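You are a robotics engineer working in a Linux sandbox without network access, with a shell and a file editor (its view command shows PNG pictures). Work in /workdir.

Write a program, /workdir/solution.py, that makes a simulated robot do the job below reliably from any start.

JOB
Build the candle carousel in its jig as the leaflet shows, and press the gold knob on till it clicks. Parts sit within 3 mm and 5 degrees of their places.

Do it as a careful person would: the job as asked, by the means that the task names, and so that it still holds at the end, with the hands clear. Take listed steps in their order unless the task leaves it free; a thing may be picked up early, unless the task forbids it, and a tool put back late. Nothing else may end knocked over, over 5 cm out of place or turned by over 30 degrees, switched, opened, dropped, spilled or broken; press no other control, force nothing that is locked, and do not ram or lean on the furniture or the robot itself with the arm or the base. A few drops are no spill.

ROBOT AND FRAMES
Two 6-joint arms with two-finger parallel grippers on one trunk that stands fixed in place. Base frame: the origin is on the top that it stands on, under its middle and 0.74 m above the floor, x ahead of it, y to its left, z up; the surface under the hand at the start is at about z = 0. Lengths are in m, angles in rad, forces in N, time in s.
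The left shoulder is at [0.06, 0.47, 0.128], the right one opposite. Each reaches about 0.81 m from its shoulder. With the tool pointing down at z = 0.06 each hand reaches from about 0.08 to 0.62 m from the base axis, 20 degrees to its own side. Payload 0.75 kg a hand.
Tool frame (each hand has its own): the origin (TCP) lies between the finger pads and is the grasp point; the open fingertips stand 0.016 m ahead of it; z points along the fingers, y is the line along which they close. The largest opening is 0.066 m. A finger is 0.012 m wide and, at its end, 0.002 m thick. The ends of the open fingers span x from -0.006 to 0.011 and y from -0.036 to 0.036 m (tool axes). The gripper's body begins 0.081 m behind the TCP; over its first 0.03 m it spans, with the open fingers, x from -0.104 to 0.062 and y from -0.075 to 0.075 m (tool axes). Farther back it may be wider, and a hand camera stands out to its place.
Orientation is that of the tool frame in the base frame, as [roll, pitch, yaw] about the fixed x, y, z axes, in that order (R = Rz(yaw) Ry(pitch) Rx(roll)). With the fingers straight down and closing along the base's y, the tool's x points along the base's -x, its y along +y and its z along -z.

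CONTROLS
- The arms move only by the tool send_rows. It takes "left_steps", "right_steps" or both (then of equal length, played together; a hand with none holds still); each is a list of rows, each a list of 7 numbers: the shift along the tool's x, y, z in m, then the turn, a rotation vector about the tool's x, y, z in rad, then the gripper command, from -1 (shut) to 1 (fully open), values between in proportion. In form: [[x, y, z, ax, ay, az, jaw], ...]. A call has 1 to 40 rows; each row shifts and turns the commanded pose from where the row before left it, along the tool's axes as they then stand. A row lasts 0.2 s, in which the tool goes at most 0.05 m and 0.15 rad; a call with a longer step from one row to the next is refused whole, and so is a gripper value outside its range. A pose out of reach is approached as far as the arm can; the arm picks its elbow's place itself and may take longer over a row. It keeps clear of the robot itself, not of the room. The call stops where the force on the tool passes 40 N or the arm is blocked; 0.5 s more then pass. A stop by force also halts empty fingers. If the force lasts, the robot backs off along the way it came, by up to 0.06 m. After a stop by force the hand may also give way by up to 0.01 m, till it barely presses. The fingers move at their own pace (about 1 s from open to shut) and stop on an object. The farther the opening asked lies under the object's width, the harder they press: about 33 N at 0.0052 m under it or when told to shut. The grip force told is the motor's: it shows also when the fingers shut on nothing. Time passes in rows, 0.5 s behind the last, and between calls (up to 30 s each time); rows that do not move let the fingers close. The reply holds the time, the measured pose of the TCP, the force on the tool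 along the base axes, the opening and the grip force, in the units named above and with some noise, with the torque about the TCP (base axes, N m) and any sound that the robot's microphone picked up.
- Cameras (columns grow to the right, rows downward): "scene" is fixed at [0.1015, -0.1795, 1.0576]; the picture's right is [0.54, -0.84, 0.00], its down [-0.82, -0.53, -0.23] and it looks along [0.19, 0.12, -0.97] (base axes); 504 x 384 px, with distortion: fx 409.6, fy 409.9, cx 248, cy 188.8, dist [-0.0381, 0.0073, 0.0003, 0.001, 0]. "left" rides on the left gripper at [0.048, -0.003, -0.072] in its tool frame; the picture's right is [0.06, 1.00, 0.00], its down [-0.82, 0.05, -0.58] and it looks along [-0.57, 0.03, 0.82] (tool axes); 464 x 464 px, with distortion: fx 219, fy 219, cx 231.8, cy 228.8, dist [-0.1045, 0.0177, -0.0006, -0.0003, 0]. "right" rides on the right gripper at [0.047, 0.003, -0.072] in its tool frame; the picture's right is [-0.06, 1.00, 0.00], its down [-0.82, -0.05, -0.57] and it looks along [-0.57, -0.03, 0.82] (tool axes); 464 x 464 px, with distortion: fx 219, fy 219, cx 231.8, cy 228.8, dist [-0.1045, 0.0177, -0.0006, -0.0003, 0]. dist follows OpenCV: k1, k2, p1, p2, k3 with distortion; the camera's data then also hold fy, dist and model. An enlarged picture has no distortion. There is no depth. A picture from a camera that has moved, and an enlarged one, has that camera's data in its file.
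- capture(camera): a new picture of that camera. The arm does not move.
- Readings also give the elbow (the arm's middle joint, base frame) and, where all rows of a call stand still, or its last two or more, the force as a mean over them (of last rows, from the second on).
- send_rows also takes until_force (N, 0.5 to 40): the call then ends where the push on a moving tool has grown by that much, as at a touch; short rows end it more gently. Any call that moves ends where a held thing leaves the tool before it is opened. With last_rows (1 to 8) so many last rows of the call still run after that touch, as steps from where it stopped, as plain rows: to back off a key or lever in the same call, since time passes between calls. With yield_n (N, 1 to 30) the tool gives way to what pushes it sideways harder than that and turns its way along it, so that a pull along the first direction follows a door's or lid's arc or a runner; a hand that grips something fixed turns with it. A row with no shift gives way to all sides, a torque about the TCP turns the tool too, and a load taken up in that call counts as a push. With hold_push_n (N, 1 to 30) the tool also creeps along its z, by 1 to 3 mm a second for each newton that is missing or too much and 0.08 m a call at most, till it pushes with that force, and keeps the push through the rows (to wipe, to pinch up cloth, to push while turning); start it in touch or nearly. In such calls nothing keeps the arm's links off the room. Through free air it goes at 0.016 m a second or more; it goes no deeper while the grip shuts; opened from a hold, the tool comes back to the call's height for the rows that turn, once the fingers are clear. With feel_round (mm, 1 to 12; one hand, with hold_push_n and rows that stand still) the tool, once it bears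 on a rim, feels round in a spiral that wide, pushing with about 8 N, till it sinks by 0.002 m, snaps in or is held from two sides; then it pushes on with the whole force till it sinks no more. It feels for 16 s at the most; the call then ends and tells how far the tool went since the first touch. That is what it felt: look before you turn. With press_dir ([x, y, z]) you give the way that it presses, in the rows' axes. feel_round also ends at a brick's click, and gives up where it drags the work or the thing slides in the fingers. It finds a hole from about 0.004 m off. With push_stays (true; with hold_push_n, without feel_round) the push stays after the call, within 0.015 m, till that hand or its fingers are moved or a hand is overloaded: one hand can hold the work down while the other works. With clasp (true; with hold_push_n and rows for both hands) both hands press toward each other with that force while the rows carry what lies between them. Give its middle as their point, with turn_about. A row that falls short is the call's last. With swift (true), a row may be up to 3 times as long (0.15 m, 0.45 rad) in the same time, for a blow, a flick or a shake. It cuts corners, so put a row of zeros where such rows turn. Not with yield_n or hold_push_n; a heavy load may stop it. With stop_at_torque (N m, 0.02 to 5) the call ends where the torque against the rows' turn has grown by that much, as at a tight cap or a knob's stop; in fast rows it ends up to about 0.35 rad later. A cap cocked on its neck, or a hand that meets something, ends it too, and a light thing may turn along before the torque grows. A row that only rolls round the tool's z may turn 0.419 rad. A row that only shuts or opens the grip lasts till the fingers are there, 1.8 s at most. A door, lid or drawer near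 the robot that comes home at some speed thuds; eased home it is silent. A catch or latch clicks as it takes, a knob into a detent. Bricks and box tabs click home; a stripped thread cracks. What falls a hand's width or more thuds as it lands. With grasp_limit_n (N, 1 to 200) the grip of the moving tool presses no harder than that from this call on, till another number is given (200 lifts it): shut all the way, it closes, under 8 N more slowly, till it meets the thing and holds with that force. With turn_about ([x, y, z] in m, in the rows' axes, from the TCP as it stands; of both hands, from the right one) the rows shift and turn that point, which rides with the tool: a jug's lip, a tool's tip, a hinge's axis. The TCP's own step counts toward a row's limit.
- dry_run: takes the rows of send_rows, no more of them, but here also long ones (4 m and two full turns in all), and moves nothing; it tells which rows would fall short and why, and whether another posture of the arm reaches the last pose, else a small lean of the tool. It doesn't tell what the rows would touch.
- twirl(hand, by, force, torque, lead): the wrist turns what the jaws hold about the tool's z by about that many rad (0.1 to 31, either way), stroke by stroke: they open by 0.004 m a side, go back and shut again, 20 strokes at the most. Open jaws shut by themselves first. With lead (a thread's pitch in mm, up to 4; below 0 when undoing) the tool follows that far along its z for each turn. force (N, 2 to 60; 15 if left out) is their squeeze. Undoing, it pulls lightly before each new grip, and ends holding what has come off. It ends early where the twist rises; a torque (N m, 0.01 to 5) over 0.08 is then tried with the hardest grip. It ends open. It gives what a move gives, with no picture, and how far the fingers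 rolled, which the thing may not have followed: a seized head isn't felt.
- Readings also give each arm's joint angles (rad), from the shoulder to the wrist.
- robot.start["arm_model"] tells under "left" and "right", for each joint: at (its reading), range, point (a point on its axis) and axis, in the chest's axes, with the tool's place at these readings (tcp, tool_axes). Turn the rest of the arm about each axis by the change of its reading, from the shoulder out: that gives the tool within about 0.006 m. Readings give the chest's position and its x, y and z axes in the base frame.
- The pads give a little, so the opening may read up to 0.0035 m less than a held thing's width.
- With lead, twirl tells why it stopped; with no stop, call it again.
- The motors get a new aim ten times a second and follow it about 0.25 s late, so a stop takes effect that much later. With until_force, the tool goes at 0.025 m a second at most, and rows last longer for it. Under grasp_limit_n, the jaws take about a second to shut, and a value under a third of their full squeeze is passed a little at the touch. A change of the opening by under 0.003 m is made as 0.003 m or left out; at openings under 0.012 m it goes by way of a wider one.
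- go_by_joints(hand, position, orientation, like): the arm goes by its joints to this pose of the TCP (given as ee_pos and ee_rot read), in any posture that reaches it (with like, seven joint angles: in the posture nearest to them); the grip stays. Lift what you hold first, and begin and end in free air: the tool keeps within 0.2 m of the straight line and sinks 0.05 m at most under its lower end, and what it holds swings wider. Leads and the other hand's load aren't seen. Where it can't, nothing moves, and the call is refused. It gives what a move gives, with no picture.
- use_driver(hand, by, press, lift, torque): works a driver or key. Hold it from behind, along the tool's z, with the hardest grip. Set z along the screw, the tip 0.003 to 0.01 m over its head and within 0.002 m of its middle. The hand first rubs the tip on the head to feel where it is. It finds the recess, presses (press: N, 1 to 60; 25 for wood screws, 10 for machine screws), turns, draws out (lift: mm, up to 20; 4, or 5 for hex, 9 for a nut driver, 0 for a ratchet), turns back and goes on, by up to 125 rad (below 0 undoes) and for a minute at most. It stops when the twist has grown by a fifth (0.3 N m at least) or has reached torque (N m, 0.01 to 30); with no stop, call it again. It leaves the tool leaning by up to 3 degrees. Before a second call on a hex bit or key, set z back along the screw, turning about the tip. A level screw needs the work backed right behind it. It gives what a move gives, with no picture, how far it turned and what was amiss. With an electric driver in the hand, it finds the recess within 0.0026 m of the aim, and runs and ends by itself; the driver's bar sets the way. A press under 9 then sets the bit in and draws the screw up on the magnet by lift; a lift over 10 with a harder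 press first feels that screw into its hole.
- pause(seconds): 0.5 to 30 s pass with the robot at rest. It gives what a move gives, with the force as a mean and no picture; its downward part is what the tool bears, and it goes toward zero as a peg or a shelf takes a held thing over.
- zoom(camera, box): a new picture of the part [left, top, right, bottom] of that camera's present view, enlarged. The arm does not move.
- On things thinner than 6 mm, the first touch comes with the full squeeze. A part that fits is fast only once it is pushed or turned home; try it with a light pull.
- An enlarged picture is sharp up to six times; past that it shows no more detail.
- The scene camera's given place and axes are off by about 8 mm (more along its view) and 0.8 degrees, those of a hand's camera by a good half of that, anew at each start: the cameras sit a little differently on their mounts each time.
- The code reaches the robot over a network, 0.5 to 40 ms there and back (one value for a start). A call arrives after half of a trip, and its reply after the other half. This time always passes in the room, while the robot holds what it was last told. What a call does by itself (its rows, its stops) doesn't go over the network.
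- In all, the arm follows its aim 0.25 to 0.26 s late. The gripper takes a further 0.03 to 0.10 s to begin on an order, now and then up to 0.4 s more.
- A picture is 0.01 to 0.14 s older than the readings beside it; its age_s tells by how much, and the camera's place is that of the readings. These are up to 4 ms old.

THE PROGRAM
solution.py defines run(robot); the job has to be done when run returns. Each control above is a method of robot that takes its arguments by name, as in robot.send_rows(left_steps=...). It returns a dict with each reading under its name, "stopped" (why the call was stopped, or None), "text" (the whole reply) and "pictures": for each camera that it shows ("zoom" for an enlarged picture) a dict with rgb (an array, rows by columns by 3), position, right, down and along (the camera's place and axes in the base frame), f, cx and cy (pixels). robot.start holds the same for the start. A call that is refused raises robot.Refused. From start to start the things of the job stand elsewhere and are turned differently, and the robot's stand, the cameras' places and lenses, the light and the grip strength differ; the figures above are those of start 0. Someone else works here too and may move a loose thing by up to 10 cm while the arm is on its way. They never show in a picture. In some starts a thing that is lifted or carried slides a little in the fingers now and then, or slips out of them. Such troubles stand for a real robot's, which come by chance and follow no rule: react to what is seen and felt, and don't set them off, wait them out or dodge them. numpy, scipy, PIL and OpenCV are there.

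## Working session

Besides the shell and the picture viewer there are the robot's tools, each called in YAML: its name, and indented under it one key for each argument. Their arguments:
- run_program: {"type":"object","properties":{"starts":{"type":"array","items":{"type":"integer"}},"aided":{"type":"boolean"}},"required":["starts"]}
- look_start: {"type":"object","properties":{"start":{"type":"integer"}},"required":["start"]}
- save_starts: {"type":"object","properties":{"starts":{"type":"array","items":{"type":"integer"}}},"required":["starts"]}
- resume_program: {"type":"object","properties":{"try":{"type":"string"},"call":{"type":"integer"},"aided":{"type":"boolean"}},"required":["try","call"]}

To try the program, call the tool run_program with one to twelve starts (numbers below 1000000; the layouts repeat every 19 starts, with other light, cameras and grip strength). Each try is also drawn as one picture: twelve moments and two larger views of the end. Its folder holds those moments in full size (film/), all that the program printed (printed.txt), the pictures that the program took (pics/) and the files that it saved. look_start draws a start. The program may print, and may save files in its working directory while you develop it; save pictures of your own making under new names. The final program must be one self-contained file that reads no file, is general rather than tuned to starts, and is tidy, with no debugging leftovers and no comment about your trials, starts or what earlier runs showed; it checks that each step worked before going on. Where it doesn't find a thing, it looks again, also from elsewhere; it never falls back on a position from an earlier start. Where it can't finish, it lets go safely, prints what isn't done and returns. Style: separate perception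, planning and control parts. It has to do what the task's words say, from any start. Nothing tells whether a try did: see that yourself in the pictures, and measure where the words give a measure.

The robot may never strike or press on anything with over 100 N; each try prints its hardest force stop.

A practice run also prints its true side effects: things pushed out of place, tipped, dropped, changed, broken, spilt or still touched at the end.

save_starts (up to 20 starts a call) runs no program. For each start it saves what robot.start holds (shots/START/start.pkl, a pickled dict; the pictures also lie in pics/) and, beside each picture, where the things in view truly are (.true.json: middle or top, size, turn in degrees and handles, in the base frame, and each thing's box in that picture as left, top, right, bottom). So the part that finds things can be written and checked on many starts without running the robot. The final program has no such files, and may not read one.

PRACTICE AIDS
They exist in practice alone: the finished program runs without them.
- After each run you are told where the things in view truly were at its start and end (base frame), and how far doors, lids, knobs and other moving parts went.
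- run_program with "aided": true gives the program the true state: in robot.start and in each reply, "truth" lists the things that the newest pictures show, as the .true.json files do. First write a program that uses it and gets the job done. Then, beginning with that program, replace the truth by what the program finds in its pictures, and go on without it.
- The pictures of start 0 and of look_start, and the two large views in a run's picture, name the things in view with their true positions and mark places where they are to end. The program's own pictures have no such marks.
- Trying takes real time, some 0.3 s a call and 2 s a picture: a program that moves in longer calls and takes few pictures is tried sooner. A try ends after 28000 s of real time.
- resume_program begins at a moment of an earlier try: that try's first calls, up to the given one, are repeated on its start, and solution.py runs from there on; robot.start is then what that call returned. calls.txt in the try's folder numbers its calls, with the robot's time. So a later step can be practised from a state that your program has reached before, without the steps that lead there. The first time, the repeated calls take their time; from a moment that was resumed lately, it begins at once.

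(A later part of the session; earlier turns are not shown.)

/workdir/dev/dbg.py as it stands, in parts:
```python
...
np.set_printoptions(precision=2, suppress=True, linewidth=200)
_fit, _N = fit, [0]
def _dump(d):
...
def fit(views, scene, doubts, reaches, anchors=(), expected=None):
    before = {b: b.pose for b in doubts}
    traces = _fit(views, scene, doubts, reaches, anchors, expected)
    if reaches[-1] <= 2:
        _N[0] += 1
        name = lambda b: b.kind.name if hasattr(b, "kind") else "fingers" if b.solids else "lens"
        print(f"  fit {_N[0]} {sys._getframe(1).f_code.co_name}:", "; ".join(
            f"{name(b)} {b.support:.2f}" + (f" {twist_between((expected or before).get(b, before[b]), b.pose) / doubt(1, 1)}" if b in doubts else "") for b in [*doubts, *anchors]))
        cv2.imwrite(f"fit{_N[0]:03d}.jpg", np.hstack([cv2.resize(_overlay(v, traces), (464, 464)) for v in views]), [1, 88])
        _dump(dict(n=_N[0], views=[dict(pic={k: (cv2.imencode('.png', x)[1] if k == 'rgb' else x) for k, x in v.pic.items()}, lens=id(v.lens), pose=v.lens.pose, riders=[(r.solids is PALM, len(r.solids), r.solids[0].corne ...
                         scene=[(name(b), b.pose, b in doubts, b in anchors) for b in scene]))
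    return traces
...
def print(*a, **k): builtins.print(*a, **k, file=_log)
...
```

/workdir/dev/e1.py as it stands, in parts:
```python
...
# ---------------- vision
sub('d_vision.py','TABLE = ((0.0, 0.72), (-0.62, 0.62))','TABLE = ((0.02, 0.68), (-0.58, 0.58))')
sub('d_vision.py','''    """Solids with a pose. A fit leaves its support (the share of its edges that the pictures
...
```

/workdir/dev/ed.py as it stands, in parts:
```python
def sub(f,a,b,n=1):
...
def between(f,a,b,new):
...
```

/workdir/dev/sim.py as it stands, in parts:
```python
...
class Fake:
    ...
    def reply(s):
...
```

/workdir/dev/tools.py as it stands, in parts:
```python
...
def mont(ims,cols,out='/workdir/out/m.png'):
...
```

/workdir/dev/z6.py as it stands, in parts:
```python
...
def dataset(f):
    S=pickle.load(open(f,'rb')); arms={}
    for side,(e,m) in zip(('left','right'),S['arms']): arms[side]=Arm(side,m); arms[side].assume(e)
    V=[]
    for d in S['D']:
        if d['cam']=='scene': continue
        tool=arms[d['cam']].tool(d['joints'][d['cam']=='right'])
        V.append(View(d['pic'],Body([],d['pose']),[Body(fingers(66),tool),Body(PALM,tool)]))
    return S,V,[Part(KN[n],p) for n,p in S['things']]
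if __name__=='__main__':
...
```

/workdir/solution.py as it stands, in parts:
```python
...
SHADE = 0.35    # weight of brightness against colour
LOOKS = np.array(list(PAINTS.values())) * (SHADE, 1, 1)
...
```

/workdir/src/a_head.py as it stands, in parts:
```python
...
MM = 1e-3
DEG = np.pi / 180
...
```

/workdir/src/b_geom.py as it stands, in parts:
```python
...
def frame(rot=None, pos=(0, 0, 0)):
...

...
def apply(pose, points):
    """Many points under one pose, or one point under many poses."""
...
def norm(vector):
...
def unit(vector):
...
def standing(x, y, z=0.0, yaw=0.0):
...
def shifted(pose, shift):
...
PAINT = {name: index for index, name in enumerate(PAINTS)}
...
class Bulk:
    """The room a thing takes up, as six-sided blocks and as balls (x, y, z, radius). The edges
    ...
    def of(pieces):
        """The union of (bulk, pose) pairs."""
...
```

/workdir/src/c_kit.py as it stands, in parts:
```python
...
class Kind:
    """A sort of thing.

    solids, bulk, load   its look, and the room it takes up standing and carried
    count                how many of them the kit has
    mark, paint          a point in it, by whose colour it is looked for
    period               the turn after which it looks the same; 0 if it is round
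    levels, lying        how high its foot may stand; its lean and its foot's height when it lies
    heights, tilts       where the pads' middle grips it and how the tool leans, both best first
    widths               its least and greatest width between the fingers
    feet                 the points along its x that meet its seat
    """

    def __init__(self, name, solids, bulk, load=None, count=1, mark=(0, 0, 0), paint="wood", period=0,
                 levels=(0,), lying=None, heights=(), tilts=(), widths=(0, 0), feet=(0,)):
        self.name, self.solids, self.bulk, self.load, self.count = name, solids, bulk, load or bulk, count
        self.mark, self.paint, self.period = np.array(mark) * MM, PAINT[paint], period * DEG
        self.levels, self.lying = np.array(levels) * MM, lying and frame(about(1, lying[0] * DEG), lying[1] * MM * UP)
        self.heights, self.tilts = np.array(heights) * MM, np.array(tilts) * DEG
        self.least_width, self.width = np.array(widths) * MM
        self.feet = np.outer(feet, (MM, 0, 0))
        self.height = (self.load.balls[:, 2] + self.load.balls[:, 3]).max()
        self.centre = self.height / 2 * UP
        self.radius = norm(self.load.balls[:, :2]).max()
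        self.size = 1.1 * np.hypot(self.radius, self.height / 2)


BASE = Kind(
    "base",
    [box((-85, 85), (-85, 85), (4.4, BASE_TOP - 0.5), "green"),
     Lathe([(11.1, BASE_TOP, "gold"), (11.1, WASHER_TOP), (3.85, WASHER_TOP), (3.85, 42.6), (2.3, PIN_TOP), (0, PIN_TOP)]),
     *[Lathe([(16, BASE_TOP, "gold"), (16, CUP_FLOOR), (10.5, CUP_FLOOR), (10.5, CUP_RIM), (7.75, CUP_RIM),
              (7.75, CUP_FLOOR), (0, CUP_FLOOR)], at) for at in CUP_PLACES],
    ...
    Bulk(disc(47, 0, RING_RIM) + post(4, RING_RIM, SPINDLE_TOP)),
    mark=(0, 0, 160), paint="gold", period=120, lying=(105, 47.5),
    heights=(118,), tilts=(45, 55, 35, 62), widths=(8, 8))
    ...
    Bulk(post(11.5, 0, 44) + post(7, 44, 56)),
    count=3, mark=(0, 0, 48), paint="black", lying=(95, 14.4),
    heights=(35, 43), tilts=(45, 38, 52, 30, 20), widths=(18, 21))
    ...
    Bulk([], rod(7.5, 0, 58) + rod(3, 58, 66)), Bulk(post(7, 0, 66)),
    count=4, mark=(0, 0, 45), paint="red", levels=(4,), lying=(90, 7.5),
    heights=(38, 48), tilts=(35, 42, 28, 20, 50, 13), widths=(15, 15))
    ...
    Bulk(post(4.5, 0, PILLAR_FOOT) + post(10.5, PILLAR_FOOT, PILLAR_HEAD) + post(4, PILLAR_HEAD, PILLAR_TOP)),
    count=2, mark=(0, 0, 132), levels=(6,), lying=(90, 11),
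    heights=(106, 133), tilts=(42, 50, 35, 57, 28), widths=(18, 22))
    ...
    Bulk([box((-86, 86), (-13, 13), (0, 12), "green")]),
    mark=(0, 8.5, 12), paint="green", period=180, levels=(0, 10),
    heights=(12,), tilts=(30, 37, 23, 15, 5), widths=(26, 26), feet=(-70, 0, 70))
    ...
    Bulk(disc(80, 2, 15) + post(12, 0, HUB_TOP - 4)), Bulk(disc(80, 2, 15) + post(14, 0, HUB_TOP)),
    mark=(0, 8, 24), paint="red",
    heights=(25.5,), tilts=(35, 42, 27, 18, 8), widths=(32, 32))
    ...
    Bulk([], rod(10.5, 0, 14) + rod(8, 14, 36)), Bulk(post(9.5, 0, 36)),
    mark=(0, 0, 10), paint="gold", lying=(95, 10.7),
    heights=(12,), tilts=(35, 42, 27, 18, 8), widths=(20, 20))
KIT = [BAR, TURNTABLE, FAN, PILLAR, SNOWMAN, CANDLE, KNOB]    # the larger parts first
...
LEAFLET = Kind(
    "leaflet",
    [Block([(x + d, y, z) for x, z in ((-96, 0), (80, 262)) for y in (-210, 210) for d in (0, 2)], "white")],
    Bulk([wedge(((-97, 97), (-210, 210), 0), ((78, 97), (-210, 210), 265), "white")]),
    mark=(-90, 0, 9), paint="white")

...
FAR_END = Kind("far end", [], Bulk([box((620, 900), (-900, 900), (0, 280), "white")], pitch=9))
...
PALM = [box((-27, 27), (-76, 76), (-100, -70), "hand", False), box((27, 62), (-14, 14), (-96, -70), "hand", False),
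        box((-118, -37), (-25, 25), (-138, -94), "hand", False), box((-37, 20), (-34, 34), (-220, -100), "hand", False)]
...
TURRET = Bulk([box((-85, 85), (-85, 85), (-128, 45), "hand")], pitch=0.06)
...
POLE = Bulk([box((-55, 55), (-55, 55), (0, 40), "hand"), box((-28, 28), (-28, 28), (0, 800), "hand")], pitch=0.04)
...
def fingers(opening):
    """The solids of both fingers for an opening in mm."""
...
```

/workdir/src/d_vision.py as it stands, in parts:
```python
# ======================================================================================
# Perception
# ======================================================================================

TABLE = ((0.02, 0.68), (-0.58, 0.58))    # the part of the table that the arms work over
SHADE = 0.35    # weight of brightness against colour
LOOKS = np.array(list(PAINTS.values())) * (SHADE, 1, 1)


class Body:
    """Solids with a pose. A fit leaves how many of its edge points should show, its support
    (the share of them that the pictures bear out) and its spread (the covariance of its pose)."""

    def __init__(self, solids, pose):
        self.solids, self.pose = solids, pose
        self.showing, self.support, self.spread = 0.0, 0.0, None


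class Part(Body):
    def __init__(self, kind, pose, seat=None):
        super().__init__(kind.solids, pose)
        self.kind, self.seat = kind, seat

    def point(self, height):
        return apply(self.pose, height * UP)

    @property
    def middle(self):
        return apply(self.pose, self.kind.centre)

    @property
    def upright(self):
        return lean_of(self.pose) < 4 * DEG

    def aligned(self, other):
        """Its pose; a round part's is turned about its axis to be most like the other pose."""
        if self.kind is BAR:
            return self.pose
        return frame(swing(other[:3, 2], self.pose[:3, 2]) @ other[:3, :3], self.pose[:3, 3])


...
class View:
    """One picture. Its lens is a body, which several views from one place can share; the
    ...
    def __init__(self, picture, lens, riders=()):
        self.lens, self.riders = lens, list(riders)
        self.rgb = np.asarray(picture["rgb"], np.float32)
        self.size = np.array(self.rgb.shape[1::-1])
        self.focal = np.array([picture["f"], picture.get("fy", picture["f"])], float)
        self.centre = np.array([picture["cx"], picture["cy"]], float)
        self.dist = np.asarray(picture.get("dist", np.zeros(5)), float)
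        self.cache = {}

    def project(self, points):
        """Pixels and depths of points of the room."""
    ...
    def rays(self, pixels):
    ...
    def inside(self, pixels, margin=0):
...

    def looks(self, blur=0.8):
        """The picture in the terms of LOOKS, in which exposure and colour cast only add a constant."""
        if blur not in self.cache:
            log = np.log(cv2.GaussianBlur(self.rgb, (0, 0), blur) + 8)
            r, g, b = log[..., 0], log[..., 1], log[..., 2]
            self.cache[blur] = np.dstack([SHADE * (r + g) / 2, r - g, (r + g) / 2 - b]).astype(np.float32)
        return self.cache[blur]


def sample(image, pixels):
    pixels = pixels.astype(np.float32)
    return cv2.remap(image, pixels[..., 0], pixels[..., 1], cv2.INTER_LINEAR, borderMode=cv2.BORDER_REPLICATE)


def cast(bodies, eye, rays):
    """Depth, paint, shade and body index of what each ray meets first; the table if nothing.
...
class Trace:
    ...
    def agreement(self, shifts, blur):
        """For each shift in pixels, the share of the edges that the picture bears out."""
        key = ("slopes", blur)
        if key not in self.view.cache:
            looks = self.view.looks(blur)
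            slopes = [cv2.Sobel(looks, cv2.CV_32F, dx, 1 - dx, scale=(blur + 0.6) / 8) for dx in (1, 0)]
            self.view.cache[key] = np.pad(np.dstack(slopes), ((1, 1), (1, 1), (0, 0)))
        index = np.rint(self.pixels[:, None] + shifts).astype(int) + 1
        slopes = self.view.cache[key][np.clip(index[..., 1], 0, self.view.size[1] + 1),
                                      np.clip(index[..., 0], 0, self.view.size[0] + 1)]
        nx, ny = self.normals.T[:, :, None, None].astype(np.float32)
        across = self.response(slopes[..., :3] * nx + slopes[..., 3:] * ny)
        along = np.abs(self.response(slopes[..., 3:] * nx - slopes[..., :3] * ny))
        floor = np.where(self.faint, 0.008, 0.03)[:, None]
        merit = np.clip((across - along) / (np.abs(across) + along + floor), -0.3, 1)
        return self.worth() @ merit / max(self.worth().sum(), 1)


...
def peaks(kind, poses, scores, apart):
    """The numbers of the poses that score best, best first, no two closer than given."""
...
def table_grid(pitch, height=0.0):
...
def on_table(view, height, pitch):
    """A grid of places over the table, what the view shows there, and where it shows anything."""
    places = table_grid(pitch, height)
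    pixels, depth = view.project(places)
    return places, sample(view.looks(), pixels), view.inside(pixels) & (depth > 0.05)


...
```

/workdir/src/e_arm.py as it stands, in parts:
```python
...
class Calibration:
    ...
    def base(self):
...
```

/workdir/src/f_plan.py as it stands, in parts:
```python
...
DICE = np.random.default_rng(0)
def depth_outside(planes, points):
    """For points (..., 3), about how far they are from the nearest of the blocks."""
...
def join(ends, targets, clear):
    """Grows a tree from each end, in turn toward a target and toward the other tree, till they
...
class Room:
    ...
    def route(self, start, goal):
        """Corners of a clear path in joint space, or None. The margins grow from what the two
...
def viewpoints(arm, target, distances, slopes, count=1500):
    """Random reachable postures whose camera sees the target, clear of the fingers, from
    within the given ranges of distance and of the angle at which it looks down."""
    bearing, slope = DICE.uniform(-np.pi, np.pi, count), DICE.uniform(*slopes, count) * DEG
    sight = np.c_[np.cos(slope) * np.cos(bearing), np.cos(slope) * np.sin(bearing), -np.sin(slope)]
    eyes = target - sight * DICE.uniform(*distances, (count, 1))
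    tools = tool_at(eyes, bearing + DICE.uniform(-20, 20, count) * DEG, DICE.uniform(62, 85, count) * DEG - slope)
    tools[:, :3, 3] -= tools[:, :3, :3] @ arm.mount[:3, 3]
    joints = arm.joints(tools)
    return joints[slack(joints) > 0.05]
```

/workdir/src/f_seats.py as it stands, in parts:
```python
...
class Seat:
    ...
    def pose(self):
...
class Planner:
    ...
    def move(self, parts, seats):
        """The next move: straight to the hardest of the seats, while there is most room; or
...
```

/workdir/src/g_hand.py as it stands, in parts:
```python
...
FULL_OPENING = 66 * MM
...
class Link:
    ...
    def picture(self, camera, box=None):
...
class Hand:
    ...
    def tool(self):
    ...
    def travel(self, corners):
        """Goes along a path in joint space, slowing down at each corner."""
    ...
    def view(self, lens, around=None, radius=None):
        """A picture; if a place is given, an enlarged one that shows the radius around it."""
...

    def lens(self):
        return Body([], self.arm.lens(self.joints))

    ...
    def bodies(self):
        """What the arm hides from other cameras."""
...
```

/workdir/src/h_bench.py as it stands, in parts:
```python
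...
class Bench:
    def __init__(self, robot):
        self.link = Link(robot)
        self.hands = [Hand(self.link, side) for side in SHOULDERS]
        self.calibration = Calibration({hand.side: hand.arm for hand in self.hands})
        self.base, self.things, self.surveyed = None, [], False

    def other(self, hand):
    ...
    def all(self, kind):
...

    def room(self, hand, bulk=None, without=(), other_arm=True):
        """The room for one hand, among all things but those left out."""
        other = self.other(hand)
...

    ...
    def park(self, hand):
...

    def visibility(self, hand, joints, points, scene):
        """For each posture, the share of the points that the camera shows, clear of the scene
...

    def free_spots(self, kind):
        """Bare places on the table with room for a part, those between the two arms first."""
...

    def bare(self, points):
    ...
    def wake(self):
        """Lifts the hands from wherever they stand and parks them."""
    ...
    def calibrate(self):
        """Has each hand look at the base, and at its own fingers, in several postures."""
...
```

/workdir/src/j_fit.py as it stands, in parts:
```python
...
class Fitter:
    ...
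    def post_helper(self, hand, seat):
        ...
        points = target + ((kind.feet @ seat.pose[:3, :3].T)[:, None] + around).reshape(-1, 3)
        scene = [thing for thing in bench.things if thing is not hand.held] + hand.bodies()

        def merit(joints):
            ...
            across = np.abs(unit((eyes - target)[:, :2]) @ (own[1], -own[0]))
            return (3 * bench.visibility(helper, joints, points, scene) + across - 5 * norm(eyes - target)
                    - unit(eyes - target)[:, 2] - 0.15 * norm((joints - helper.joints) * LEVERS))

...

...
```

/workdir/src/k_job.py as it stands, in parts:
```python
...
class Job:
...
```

View /workdir/out/m.png

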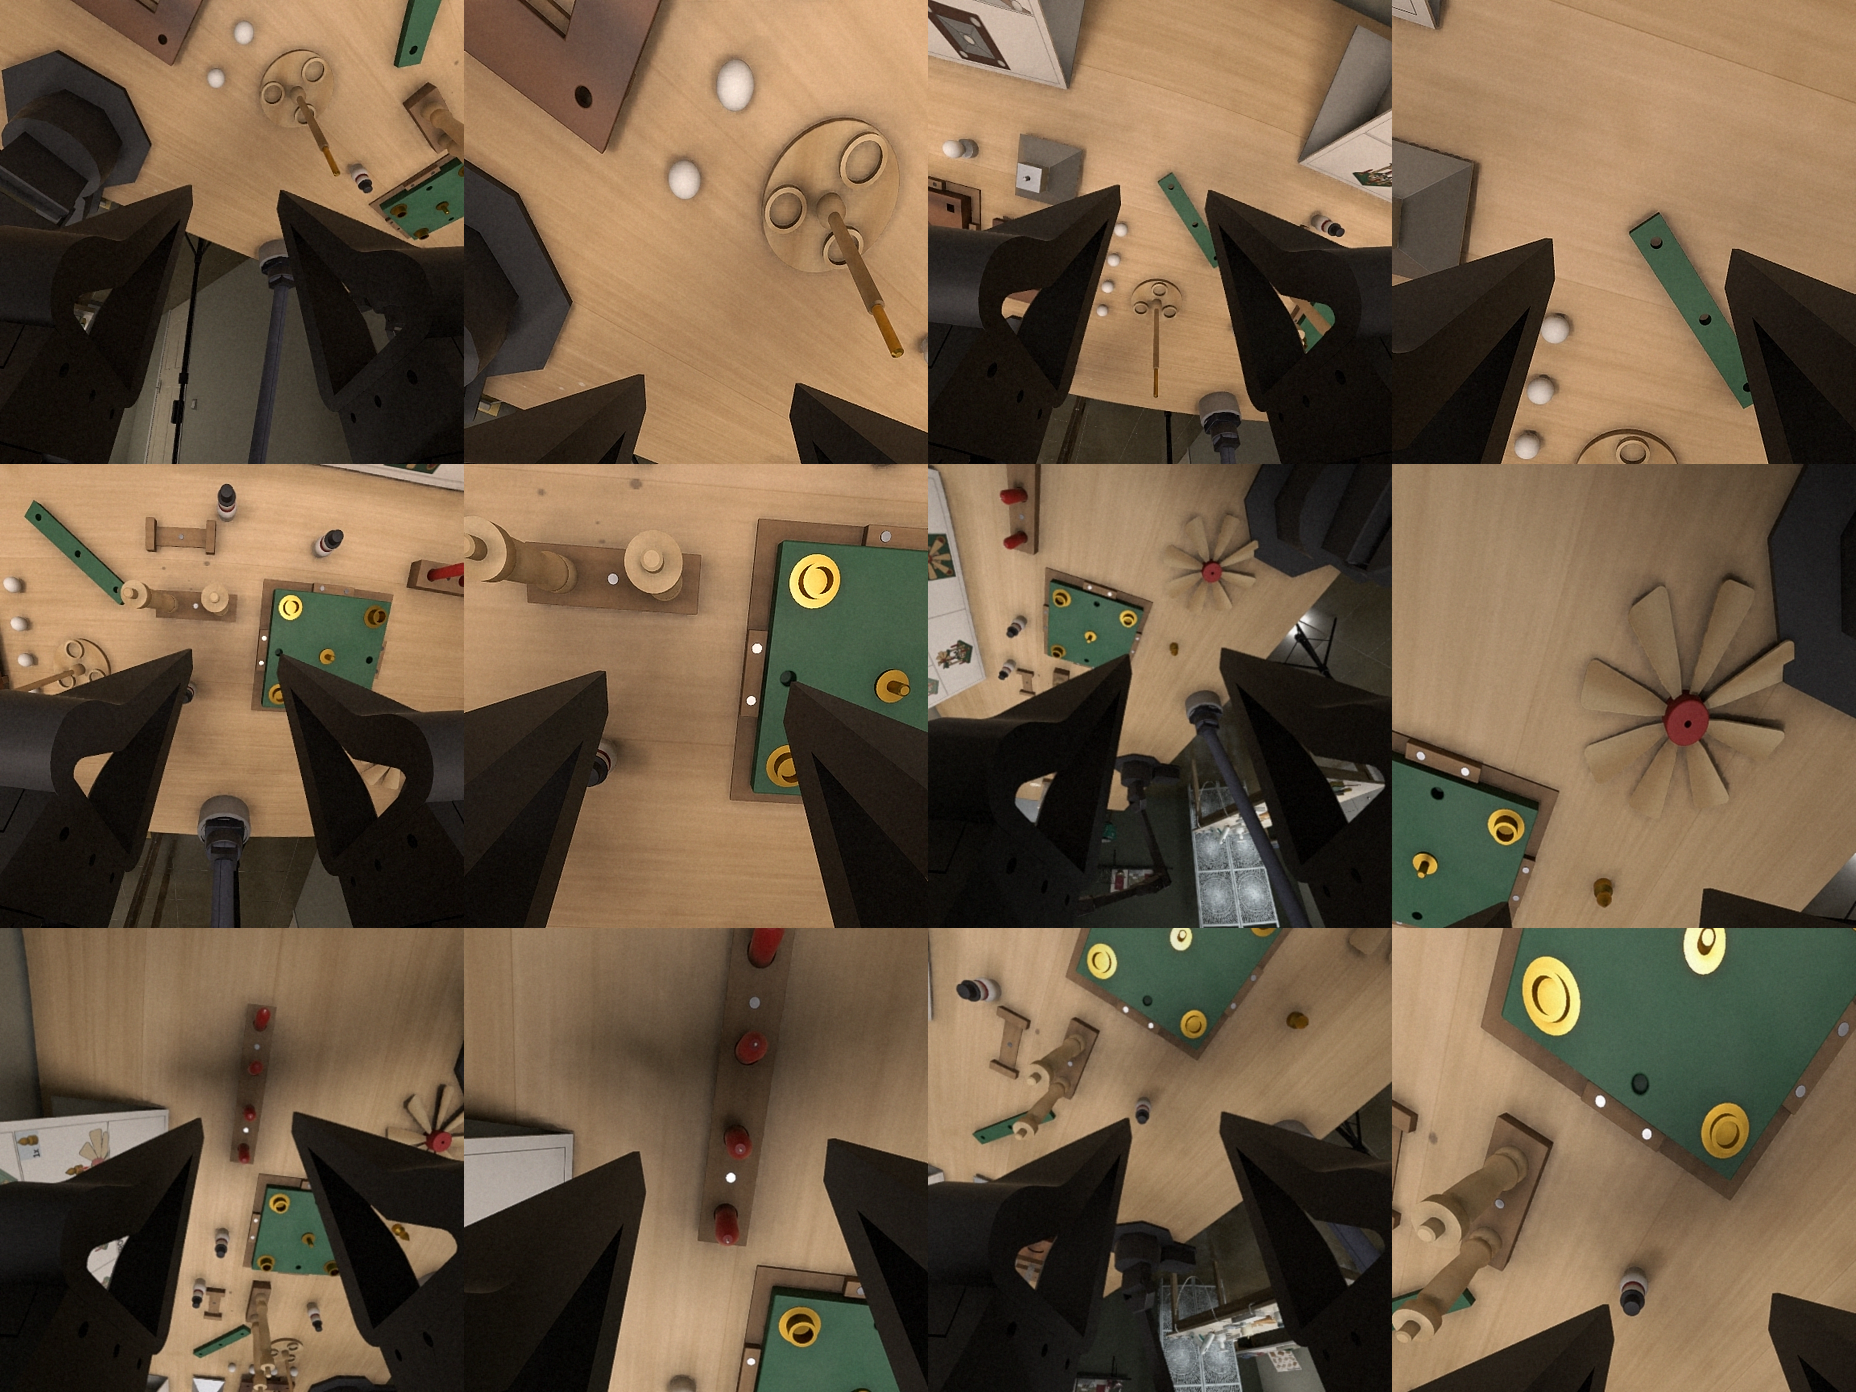

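```bash
cd /workdir; cat dev/ed.py; cp -r src dev/src_bak2; cat > dev/e2.py <<'E'
from ed import *
import re
p='/workdir/src/c_kit.py'; s=open(p).read()
s=s.replace("""    mark, paint          a point in it, by whose colour it is looked for
""","""    marks                for each of its paints, points in it (or heights on its axis) to look for
""")
s=s.replace('''count=1, mark=(0, 0, 0), paint="wood", period=0,''','''count=1, marks=(), period=0,''')
s=s.replace('''        self.mark, self.paint, self.period = np.array(mark) * MM, PAINT[paint], period * DEG
''','''        self.marks = [(PAINT[paint], np.array(at if np.ndim(at) else (0, 0, at)) * MM) for paint in marks for at in marks[paint]]
        self.period = period * DEG
''')
s=s.replace('mark=(0, 0, 160), paint="gold"','marks={"wood": (20, 50, 85, 120), "gold": (148, 158, 168)}')
s=s.replace('mark=(0, 0, 48), paint="black"','marks={"white": (10, 20, 35), "black": (47, 53)}')
s=s.replace('mark=(0, 0, 45), paint="red"','marks={"red": (6, 24, 36, 48, 60)}')
s=s.replace('mark=(0, 0, 132)','marks={"wood": (20, 40, 60, 80, 100, 120, 135)}')
s=s.replace('mark=(0, 8.5, 12), paint="green"','marks={"green": list(itertools.product((-81, -35, 35, 81), (-8, 8), (9,)))}')
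s=s.replace('mark=(0, 8, 24), paint="red"','marks={"red": [*itertools.product((-9, 9), (-9, 9), (22,)), 14]}')
s=s.replace('mark=(0, 0, 10), paint="gold"','marks={"gold": (4, 11, 23)}')
s=s.replace('mark=(-90, 0, 9), paint="white"','''marks={"white": [(-96 + 0.672 * z, y, z) for z in (6, 60, 130) for y in (-203, -100, 0, 100, 203)]}''')
open(p,'w').write(s)
E
cd dev; python3 e2.py; cat > ../src/d_wsearch.py <<'E'
SIGHT = 0.65    # how far a hand's camera is trusted to see
PITCH = 4 * MM
TOLD_APART = [PAINT[name] for name in ("wood", "green", "gold", "red", "white", "black")]


def grown(mask, reach):
    return cv2.dilate(mask.astype(np.uint8), np.ones((2 * reach + 1,) * 2, np.uint8)) > 0


def painted(view, bodies):
    """For each pixel, the paint of the bodies there; -1 where there is none of them."""
    pixels = np.stack(np.meshgrid(*(np.arange(0.5, side, 2) for side in view.size)), -1)
    paint, _, owner = cast(bodies, view.eye, view.rays(pixels.reshape(-1, 2)))[1:]
    return np.where(owner < 0, -1, paint).reshape(pixels.shape[:2]).repeat(2, 0).repeat(2, 1)


class Colours:
    """Sorts the pixels of a view into bare table and the paints of the kit."""

    def __init__(self, view):
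        looks, seen = on_table(view, 0.0, 2 * PITCH)[1:]
        looks = looks[seen & (looks[..., 0] > SHADE * 3.8) & (looks[..., 2] > 0.15)]
        looks = view.looks() + (LOOKS[0] - np.median(looks, 0) if len(looks) else 0)
        off = looks[..., None, :] - LOOKS[TOLD_APART]
        off[..., 0] -= np.clip(off[..., 0], -0.8 * SHADE, 0.2 * SHADE)
        slopes = [cv2.Sobel(view.looks(1.5), cv2.CV_32F, dx, 1 - dx, scale=1 / 8) for dx in (0, 1)]
        self.view, self.free = view, ~grown(painted(view, view.riders) >= 0, 5)
        self.bare = ((norm((looks - LOOKS[0])[..., 1:]) < 0.13) & (looks[..., 0] > -0.5 * SHADE)
                     & ~grown(norm(np.dstack(slopes)) > 0.012, 2))
        self.paint = np.where(self.bare, -1, np.array(TOLD_APART)[norm(off).argmin(-1)])

    def explain(self, bodies):
        """Strikes out the pixels that known bodies account for."""
        expected = painted(self.view, bodies)
        expected[expected == PAINT["walnut"]] = PAINT["wood"]
        for paint in TOLD_APART:
            self.paint[grown(expected == paint, 2) & (self.paint == paint)] = -1

    def through(self, image, places):
        """What an image of this view holds where the places are seen, and whether they are."""
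        pixels, depth = self.view.project(places)
        seen = self.view.inside(pixels) & (depth > 0.05) & (norm(places - self.view.eye) < SIGHT)
        seen &= sample(self.free.astype(np.float32), pixels) > 0.5
        return sample(image.astype(np.float32), pixels) * seen, seen


def attitudes_of(kind, lying):
    """A kind's poses at the origin, in steps that move its marks by about the pitch."""
    if lying:
        yaws = np.linspace(0, 2 * np.pi, int(np.pi * kind.height / (1.5 * PITCH)), endpoint=False)
        return [] if kind.lying is None else [standing(0, 0, 0, yaw) @ kind.lying for yaw in yaws]
    reach = max(norm(at[:2]) for _, at in kind.marks)
    yaws = np.arange(-kind.period / 2, kind.period / 2, 1.5 * PITCH / reach) if kind.period and reach else [0]
    return [standing(0, 0, level, yaw) for level in kind.levels for yaw in yaws]


def sightings(colours, kind, attitudes):
    """Poses over the table, with their scores, in which the views show the kind's marks in their
    paints. A view that shows bare table through a mark speaks against the pose."""
    @functools.cache
    def votes(paint, level):
        places = table_grid(PITCH, level * PITCH)
        tally, seen = np.sum([each.through(1.0 * (each.paint == paint) - each.bare, places) for each in colours], 0)
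        return tally / (seen + 1.5)

    poses, scores = [], []
    for attitude in attitudes:
        points = np.rint(apply(attitude, [at for _, at in kind.marks]) / PITCH).astype(int)
        score = np.mean([np.roll(votes(paint, z), (-y, -x), (0, 1)) for (paint, _), (x, y, z) in zip(kind.marks, points)], 0)
        best = (score > 0.08) & (score >= cv2.dilate(score, np.ones((3, 3))))
        poses += [shifted(attitude, place) for place in table_grid(PITCH)[best]]
        scores += list(score[best])
    return np.reshape(poses, (-1, 4, 4)), np.array(scores)
E
cat > z8.py <<'E'
from z6 import *
for f in sorted(glob.glob('/workdir/runs/02[23]*/survey.pkl'))[int(sys.argv[1]):int(sys.argv[2])]:
    S,V,T=dataset(f); base=Part(BASE,S['base']); t=time.time(); C=[Colours(v) for v in V[::2]]
    for c in C: c.explain([base])
    print(f[14:25],f"{time.time()-t:.0f}s")
    for kind in [LEAFLET]+KIT:
        t=time.time(); poses,scores=sightings(C,kind,attitudes_of(kind,False)); t=time.time()-t; out=[]
        for i in itertools.islice(peaks(kind,poses,scores,.02),kind.count+4):
            p=Part(kind,poses[i]); d=min([norm(q.middle-p.middle) for q in T if q.kind is kind]+[9])
            out.append(f"{scores[i]:.2f}"+(f"[{d/MM:.0f}]" if d<.015 else '')+(str(poses[i][:2,3]) if kind is LEAFLET and not out else ''))
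        print(f"  {kind.name[:4]} {t:.0f}s",' '.join(out))
    if len(sys.argv)>3:
        pal=np.zeros((12,3),np.uint8)+128
        for n,c in dict(wood=(40,90,160),green=(0,160,0),gold=(0,220,255),red=(0,0,255),white=(255,255,255),black=(0,0,0)).items(): pal[PAINT[n]]=c
        mont([np.where(c.free[...,None],np.where(c.bare[...,None],np.uint8([200,220,240]),pal[c.paint]),np.uint8([90,0,0])) for c in C],3)
E
python3 z8.py 0 1 m
```

```text
def sub(f,a,b,n=1):
    f='/workdir/src/'+f; s=open(f).read(); assert s.count(a)==n,(f,a,s.count(a)); open(f,'w').write(s.replace(a,b))
def between(f,a,b,new):
    f='/workdir/src/'+f; s=open(f).read(); assert s.count(a)==1,(f,a,s.count(a)); i=s.index(a); j=s.index(b,i) if b else len(s); open(f,'w').write(s[:i]+new+s[j:])
022_start19 2s
  leaf 0s 0.30[ 0.03 -0.1 ] 0.27 0.25 0.22 0.21
  bar 0s 0.51[2] 0.37 0.35 0.29 0.25
  turn 0s 0.57[1] 0.41 0.41 0.41 0.40
  fan 0s 0.40[7] 0.35 0.32 0.24 0.24[14]
  pill 0s 0.70[6] 0.67 0.66 0.66[4] 0.66 0.62
  snow 0s 0.67 0.59[7] 0.53 0.53 0.49[7] 0.47 0.45[7]
  cand 0s 0.58[1] 0.51[1] 0.40[4] 0.40[4] 0.40
  knob 0s 0.44[7]
```

View /workdir/out/m.png

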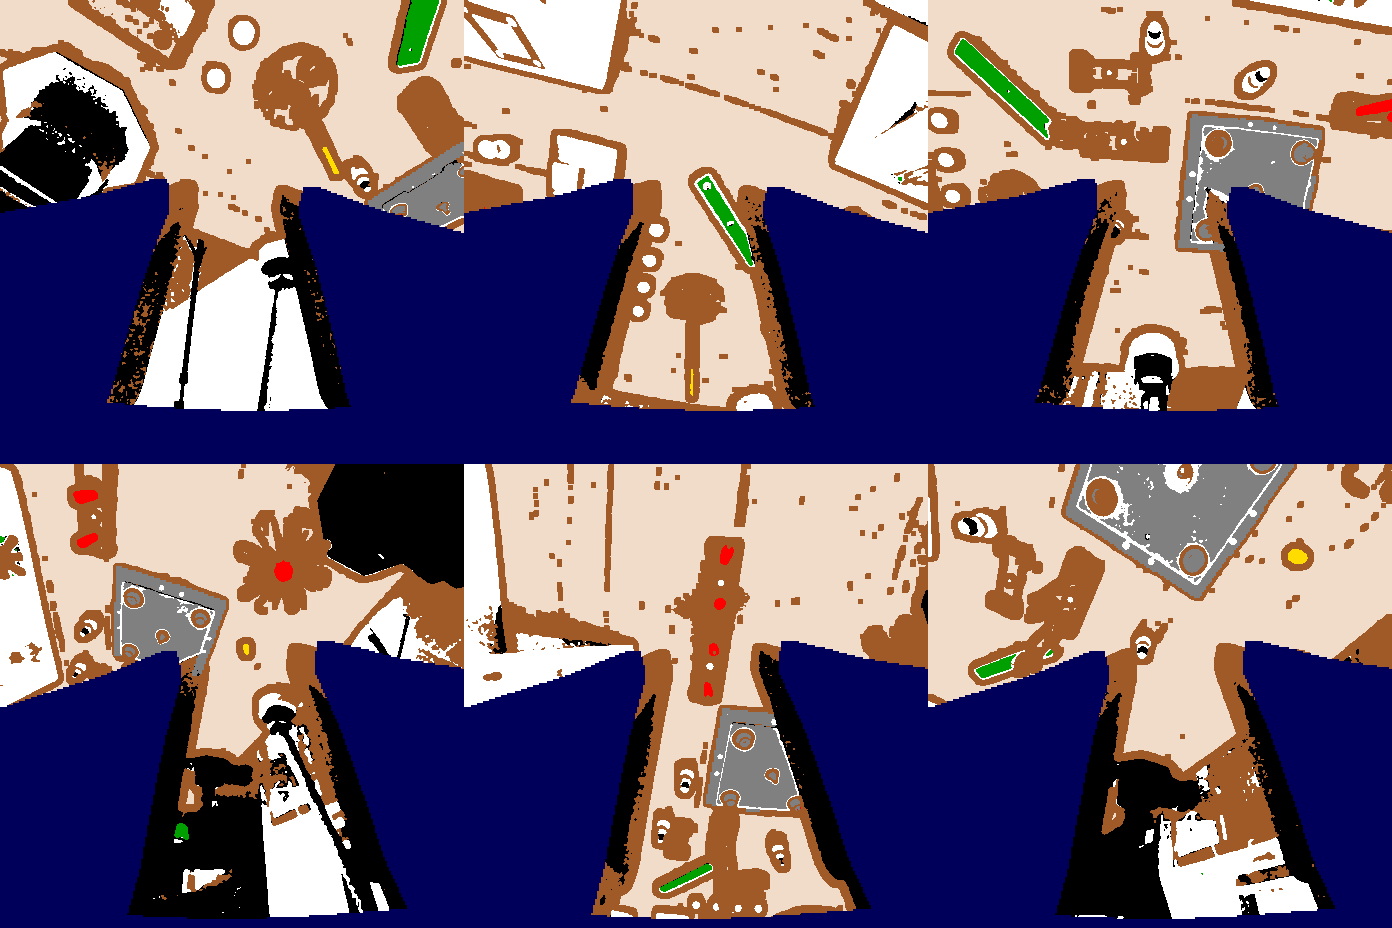

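```bash
cd /workdir/dev; python3 - <<'E'
from ed import *
sub('d_wsearch.py','''        self.paint = np.where(self.bare, -1, np.array(TOLD_APART)[norm(off).argmin(-1)])
''','''        self.paint = np.array(TOLD_APART)[norm(off).argmin(-1)]
        self.paint[self.bare | (self.paint == PAINT["wood"]) & (looks[..., 0] > -0.15 * SHADE)] = -1
''')
s=open('z6.py').read()
s=s.replace('''        V.append(View(d['pic'],Body([],d['pose']),[Body(fingers(66),tool),Body(PALM,tool)]))
''','''        op=40 if np.mean(d['pic']['rgb'][225:240,170:180])<45 and 'dist' in d['pic'] and np.any(d['pic']['dist']) else 66 if 'dist' in d['pic'] and np.any(d['pic']['dist']) else op
        V.append(View(d['pic'],Body([],d['pose']),[Body(fingers(op),tool),Body(PALM,tool)]))
''')
open('z6.py','w').write(s)
E
cat > z8.py <<'E'
from z6 import *
for f in sorted(glob.glob('/workdir/runs/02*/survey.pkl'))[int(sys.argv[1]):int(sys.argv[2])]:
    S,V,T=dataset(f); base=Part(BASE,S['base']); t=time.time(); C=[Colours(v) for v in V[::2]]
    for c in C: c.explain([base])
    print(f[14:25],f"{time.time()-t:.0f}s",end=' ')
    for kind in KIT:
        t=time.time(); poses,scores=sightings(C,kind,attitudes_of(kind,False)); t=time.time()-t; out=[]
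        P=list(itertools.islice(peaks(kind,poses,scores,.015),40))
        for q in T:
            if q.kind is kind:
                r=[k for k,i in enumerate(P) if norm(Part(kind,poses[i]).middle-q.middle)<.012]
                out.append(f"{r[0]}:{scores[P[r[0]]]*100:.0f}" if r else '--')
        print(f"{kind.name[:3]}",' '.join(out),end=' | ')
        for c in C: c.explain([q for q in T if q.kind is kind])
    print()
E
(python3 z8.py 0 12 > /tmp/a.txt & python3 z8.py 12 23 > /tmp/b.txt; wait; cat /tmp/a.txt /tmp/b.txt)
```

```text
021_start0/ 4s bar 0:54 | tur 5:31 | fan 0:70 | pil -- 18:45 | sno -- 0:59 1:54 | can 0:55 3:41 1:47 2:44 | kno 0:73 | 
021_start12 5s bar 0:51 | tur 0:43 | fan 0:57 | pil 0:62 2:53 | sno 2:51 -- 0:60 | can 1:57 0:57 2:52 3:40 | kno 0:72 | 
021_start13 5s bar 0:40 | tur -- | fan 0:47 | pil -- 1:58 | sno 1:54 0:56 2:44 | can 0:55 3:40 2:40 1:51 | kno 0:67 | 
021_start15 4s bar 0:44 | tur 0:54 | fan 0:40 | pil -- 15:57 | sno 1:46 0:47 2:45 | can 1:51 2:51 0:51 3:51 | kno 0:67 | 
021_start6/ 5s bar 0:40 | tur 0:40 | fan 0:59 | pil 3:56 -- | sno 0:60 1:56 28:40 | can 1:54 2:51 3:40 0:57 | kno 0:57 | 
022_start19 5s bar 0:50 | tur 0:59 | fan 0:49 | pil 0:69 -- | sno 1:59 4:49 5:45 | can 0:58 1:51 3:40 2:40 | kno 0:57 | 
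022_start20 4s bar 0:61 | tur -- | fan 0:56 | pil 0:50 3:43 | sno 7:40 5:45 17:36 | can 1:50 3:43 0:51 2:49 | kno 0:73 | 
022_start22 4s bar 0:52 | tur 7:25 | fan 0:57 | pil 0:56 1:48 | sno -- -- 5:47 | can 2:58 0:61 1:61 3:56 | kno 0:56 | 
022_start23 4s bar 0:58 | tur 7:26 | fan -- | pil -- 8:44 | sno 1:51 -- 0:56 | can 1:48 0:57 2:44 -- | kno 0:40 | 
022_start24 3s bar 1:14 | tur 2:33 | fan 0:57 | pil 0:54 1:52 | sno 9:43 4:49 18:40 | can 3:50 0:58 1:57 2:55 | kno 0:62 | 
022_start27 3s bar 3:28 | tur 0:54 | fan 0:55 | pil 0:53 26:37 | sno 4:49 5:49 2:53 | can 2:51 0:58 3:51 1:52 | kno 0:46 | 
022_start29 3s bar 0:37 | tur 1:36 | fan 0:59 | pil 1:54 5:42 | sno 2:57 -- 1:59 | can 3:40 2:45 0:53 1:51 | kno 0:63 | 
022_start33 4s bar 0:51 | tur 0:51 | fan 0:57 | pil 0:62 -- | sno 3:51 15:43 -- | can 1:55 3:50 0:58 2:54 | kno 0:73 | 
022_start35 5s bar 0:46 | tur 0:39 | fan 0:40 | pil 0:55 1:53 | sno 2:58 8:44 1:59 | can 2:52 0:59 1:57 3:50 | kno 0:57 | 
022_start36 5s bar 0:58 | tur 0:50 | fan 0:55 | pil 1:53 28:37 | sno 39:34 2:53 -- | can 2:51 0:56 3:50 1:53 | kno 0:42 | 
023_start0/ 4s bar 0:46 | tur 0:52 | fan 0:57 | pil 3:62 -- | sno 0:59 19:37 9:42 | can 0:58 3:55 2:57 1:57 | kno 0:30 | 
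023_start11 4s bar 0:60 | tur 0:38 | fan 0:40 | pil 14:40 3:48 | sno 4:49 -- 1:57 | can 2:46 3:38 0:51 1:51 | kno 0:55 | 
023_start12 6s bar 0:48 | tur 0:47 | fan 0:57 | pil 3:57 2:57 | sno -- 28:40 1:48 | can 1:56 0:57 3:48 2:55 | kno 0:64 | 
023_start15 4s bar 0:47 | tur 0:48 | fan 0:40 | pil -- 1:61 | sno 30:40 5:49 13:42 | can 1:50 0:57 2:43 -- | kno 0:67 | 
023_start18 4s bar 0:42 | tur 0:35 | fan 0:40 | pil 6:46 2:53 | sno 6:45 7:44 2:53 | can 3:45 2:46 0:51 1:51 | kno 0:36 | 
023_start2/ 4s bar 0:52 | tur 1:33 | fan 0:57 | pil 0:57 -- | sno 8:46 6:49 4:54 | can 0:58 3:50 1:51 2:51 | kno 0:73 | 
023_start7/ 3s bar 0:49 | tur -- | fan 0:50 | pil 6:46 -- | sno 3:54 12:44 5:51 | can 1:57 2:53 3:50 0:57 | kno 0:67 | 
023_start9/ 4s bar 0:29 | tur 0:46 | fan 0:43 | pil 2:45 0:50 | sno 6:47 -- 4:53 | can 2:54 1:58 0:58 3:54 | kno 0:44 | 
```

```bash
cd /workdir/dev; python3 - <<'E'
from ed import *
sub('d_vision.py','''        self.cache = {}
''','')
between('d_vision.py','    def looks(self, blur=0.8):','def sample(','''    @functools.lru_cache(24)
    def looks(self, blur):
        """The picture in the terms of LOOKS, in which exposure and colour cast only add a constant."""
        log = np.log(cv2.GaussianBlur(self.rgb, (0, 0), blur) + 8)
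        r, g, b = log[..., 0], log[..., 1], log[..., 2]
        return np.dstack([SHADE * (r + g) / 2, r - g, (r + g) / 2 - b]).astype(np.float32)

    @functools.lru_cache(10)
    def slopes(self, blur):
        """How the looks change from pixel to pixel, rightward and downward; with a border of zeros."""
        slopes = [cv2.Sobel(self.looks(blur), cv2.CV_32F, dx, 1 - dx, scale=1 / 8) for dx in (1, 0)]
        return np.pad(np.dstack(slopes), ((1, 1), (1, 1), (0, 0)))


''')
between('d_vision.py','        key = ("slopes", blur)','        nx, ny =','''        index = np.clip(np.rint(self.pixels[:, None] + shifts).astype(int) + 1, 0, self.view.size + 1)
        slopes = self.view.slopes(blur)[index[..., 1], index[..., 0]] * np.float32(blur + 0.6)
''')
sub('d_vision.py','sample(view.looks(), pixels)','sample(view.looks(0.8), pixels)')
sub('d_wsearch.py','looks = view.looks() +','looks = view.looks(0.8) +')
sub('d_wsearch.py','''        slopes = [cv2.Sobel(view.looks(1.5), cv2.CV_32F, dx, 1 - dx, scale=1 / 8) for dx in (0, 1)]
''','')
sub('d_wsearch.py','norm(np.dstack(slopes)) > 0.012','norm(view.slopes(1.5)[1:-1, 1:-1]) > 0.012')
sub('g_hand.py','''    def lens(self):
''','''    def shows(self, joints, points):
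        """For postures and points: whether the camera has the point in sight, clear of the open fingers."""
        view, tools = View(self.link.robot.start["pictures"][self.side], Body([], self.arm.mount)), self.arm.tool(joints)
        hidden = grown(painted(view, [Body(fingers(FULL_OPENING / MM) + PALM, frame())]) >= 0, 4)
        pixels, depth = view.project((points - tools[:, None, :3, 3]) @ tools[:, :3, :3])
        return view.inside(pixels, 25) & (depth > 0) & (sample(hidden.astype(np.float32), pixels) == 0)

    def lens(self):
''')
between('h_bench.py','    def visibility(','    def free_spots','''    def visibility(self, hand, joints, points):
        """For postures and points: whether the hand's camera shows the point with nothing known in the way."""
        scene = [thing for thing in self.things if not any(thing is each.held for each in self.hands)]
        if self.other(hand).held:
            scene += self.other(hand).bodies()
        seen, eyes = hand.shows(joints, points), hand.arm.lens(joints)[:, :3, 3]
        for point, column in zip(points, seen.T):
            if column.any():
                column[column] = cast(scene, point, unit(eyes[column] - point))[0] > norm(eyes[column] - point)
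        return seen

''')
sub('j_fit.py','''        scene = [thing for thing in bench.things if thing is not hand.held] + hand.bodies()
''','')
sub('j_fit.py','bench.visibility(helper, joints, points, scene)','bench.visibility(helper, joints, points).mean(1)')
sub('f_plan.py','''    """Random reachable postures whose camera sees the target, clear of the fingers, from
    within the given ranges of distance and of the angle at which it looks down."""
''','''    """Random reachable postures whose camera sees the target, or one of many, clear of the fingers,
    from within the given ranges of distance and of the angle at which it looks down."""
''')
sub('f_plan.py','eyes = target - sight','eyes = DICE.choice(np.atleast_2d(target), count) - sight')
open('/workdir/src/i_scout.py','w').write('''# ======================================================================================
# The bench: taking stock of the parts
# ======================================================================================

TILES = [(0, 0, 0.5, 0.5), (0.5, 0, 1, 0.5), (0.25, 0.25, 0.75, 0.75)]    # of a hand's picture, where no finger is


class Scout:
    """Looks the table over with the hands' cameras and finds where every part is."""

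    def __init__(self, bench):
        self.bench = bench

    def look_round(self, count):
        """Takes pictures from where they show most of what has been seen least, or only from one side."""
        bench, seen_from = self.bench, []
        points = np.vstack([table_grid(0.05, height).reshape(-1, 3) for height in (0.005, 0.12)]) + (0.02, 0.02, 0)
        points = points[depth_outside(bench.fixtures().planes, points) > 0.02]

        def gains(hand, joints):
            rays = points - hand.arm.lens(joints)[:, None, :3, 3]
            gain = hand.shows(joints, points) * np.clip((SIGHT - 0.05 - norm(rays)) / 0.15, 0, 1)
            fresh = np.prod([1 - seen * (0.5 + 0.5 * np.exp(-(norm(unit(rays) - ways) / 0.4) ** 2))
                             for seen, ways in seen_from], 0)
            return gain, unit(rays), (gain * fresh).sum(1)

        wide, close = [], []
        for hand in bench.hands:
            hand.asked_opening = FULL_OPENING
            for _ in range(count):
                for joints in bench.viewpoints(hand, points, (0.33, 0.5), (40, 80), lambda each: gains(hand, each)[2])[:4]:
                    if (corners := bench.route(hand, joints)) is not None:
                        hand.travel(corners)
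                        seen_from.append(gains(hand, joints[None])[:2])
                        wide.append(bench.view(hand, hand.lens()))
                        close += [View(bench.link.picture(hand.side, (tile * np.tile(wide[-1].size, 2)).astype(int).tolist()),
                                       wide[-1].lens, wide[-1].riders) for tile in TILES]
                        break
            bench.park(hand)
        return wide, close
''')
sub('h_bench.py','''    def room(self, hand, bulk''','''    def fixtures(self):
        """The room taken up by what doesn't move."""
        return Bulk.of([(POLE, frame()), *((TURRET, hand.arm.root) for hand in self.hands),
                        *((thing.kind.bulk, thing.pose) for thing in self.all(LEAFLET))])

    def room(self, hand, bulk''')
sub('h_bench.py','self.base, self.things, self.surveyed = None, [], False','self.base, self.things, self.surveyed = None, [Part(FAR_END, frame())], False')
E
cat > x5.py <<'E'
def run(robot):
    try:
        j=Job(robot); b=j.bench; b.wake(); b.calibrate(); print("cal",b.link.reply["t"])
        wide,close=j.scout.look_round(5); print("looked",b.link.reply["t"])
        pickle.dump(dict(base=b.base.pose,arms=[(h.arm.errors,h.arm.given_mount) for h in b.hands],
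          V=[dict(pic={k:(cv2.imencode('.png',x)[1] if k=='rgb' else x) for k,x in v.pic.items()},pose=v.lens.pose,riders=[(len(r.solids),r.pose) for r in v.riders]) for v in wide+close]),open("round.pkl","wb"))
        print("DONE")
    except Exception as e:
        import traceback; print(traceback.format_exc()[-900:])
E
sed -i 's/^        _dump(dict/        if DUMP: _dump(dict/; s/^_fit, _N = fit, \[0\]/_fit, _N, DUMP = fit, [0], False/' dbg.py; python3 build.py dbg x5; rm -rf ../runs/020* ; rm -f ../runs/02[12]*/fit*.pkl; cat sim.py | head -50
```

```text
2243 lines
"""offline kinematic harness: python3 sim.py layouts..."""
from tools import *
import traceback
g=load(); globals().update(g)
LAY=pickle.load(open('/workdir/dev/layouts.pkl','rb'))
YB={0:-.13,11:-.13,18:-.13,4:-.18,15:-.18,7:-.08,13:-.08,2:-.03,6:-.03,12:-.03}
NAMES={"spindle turntable":(TURNTABLE,30),"snowman figure":(SNOWMAN,0),"taper candle":(CANDLE,0),"turned pillar":(PILLAR,0),"bridge bar":(BAR,0),"fan wheel":(FAN,0),"spindle knob":(KNOB,0)}
class Fake:
    class Refused(Exception): pass
    def __init__(s,n):
        s.start=pickle.load(open(f'/workdir/shots/{n}/start.pkl','rb')); s.P={k:pose_in(s.start,k) for k in SHOULDERS}; s.w={k:.066 for k in SHOULDERS}; s.t=0; s.wmin={k:0 for k in SHOULDERS}
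    def reply(s):
        r={'stopped':None,'text':'click','t':s.t}
        for k,P in s.P.items(): r.update({k+'_ee_pos':P[:3,3],k+'_ee_rot':Rotation.from_matrix(P[:3,:3]).as_euler('xyz'),k+'_grip_width':s.w[k],k+'_ft_force':[0,0,0],k+'_joint angles':[0]*7})
        return r
    def send_rows(s,left_steps=(),right_steps=(),**o):
        for k,rows in(('left',left_steps),('right',right_steps)):
            for r in rows:
                if norm(r[:3])>.05 or norm(r[3:6])>.15: raise s.Refused(f'row {r}')
                s.P[k]=s.P[k]@frame(turn(r[3:6]),r[:3]); s.w[k]=max((r[6]+1)*.033,s.wmin[k]); s.t+=.2
        s.t+=.5; return s.reply()
    def go_by_joints(s,hand,position,orientation,**o):
        s.P[hand]=frame(Rotation.from_euler('xyz',orientation).as_matrix(),position); return s.reply()
Hand.play=lambda s,j,w:np.zeros(np.shape(j))
def setup(n,seed=0):
    rng=np.random.default_rng(seed*100+n); robot=Fake(n); b=Bench(robot); yb=YB.get(n,.02)
    for h in b.hands: h.arm.assume(rng.normal(0,1,18)*Arm.DOUBT*.7)
    b.wake(); b.base=Part(BASE,standing(.33,yb,0,BASE_YAW)); b.things=[b.base]
    for t in LAY[n]:
        if t['name'] in NAMES:
            kind,dy=NAMES[t['name']]; b.things.append(Part(kind,standing(*t['centre'][:2],t['foot_top_z'][0],(t['yaw']+dy)*DEG)))
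            if kind in(CANDLE,PILLAR): b.things.append(Part(RACK,standing(*t['centre'][:2],0,90*DEG)))
    if len(b.all(SNOWMAN))<3: b.things.append(Part(SNOWMAN,standing(.14,-.06)))
    lf=[t for t in LAY[n] if 'leaflet' in t['name']]
    b.things.append(Part(LEAFLET,standing(*(lf[0]['centre'][:2] if lf else(.679,yb)),0,0)))
    if seed:
        for p in b.things:
            if p.kind in(TURNTABLE,SNOWMAN,BAR,FAN,KNOB) and rng.random()<.5:
                for _ in range(50):
                    q=standing(*(p.point(0)[:2]+rng.uniform(-.07,.07,2)),0,yaw_of(p.pose)+rng.normal(0,.3))
                    if q[0,3]>.08 and gaps(Bulk(post(p.kind.radius/MM*.85,0,30)),q[None],Bulk.of([(o.kind.bulk,o.pose) for o in b.things if o is not p]+[(POLE,frame())]+[(TURRET,h.arm.root) for h in b.hands]))[0,0]>.02: p.pose=q; break
    b.surveyed=True
    return robot,b
BASE_YAW=0.
COMPLIANCE[:]=0
g['print']=lambda *a,**k:None
def _inspect(s,hand,part,reach): part.support=1
def _observe(s,part,*a): part.support=1
Fitter.inspect=_inspect; Fitter.observe=_observe
_r=Room.route; ST=[]
```

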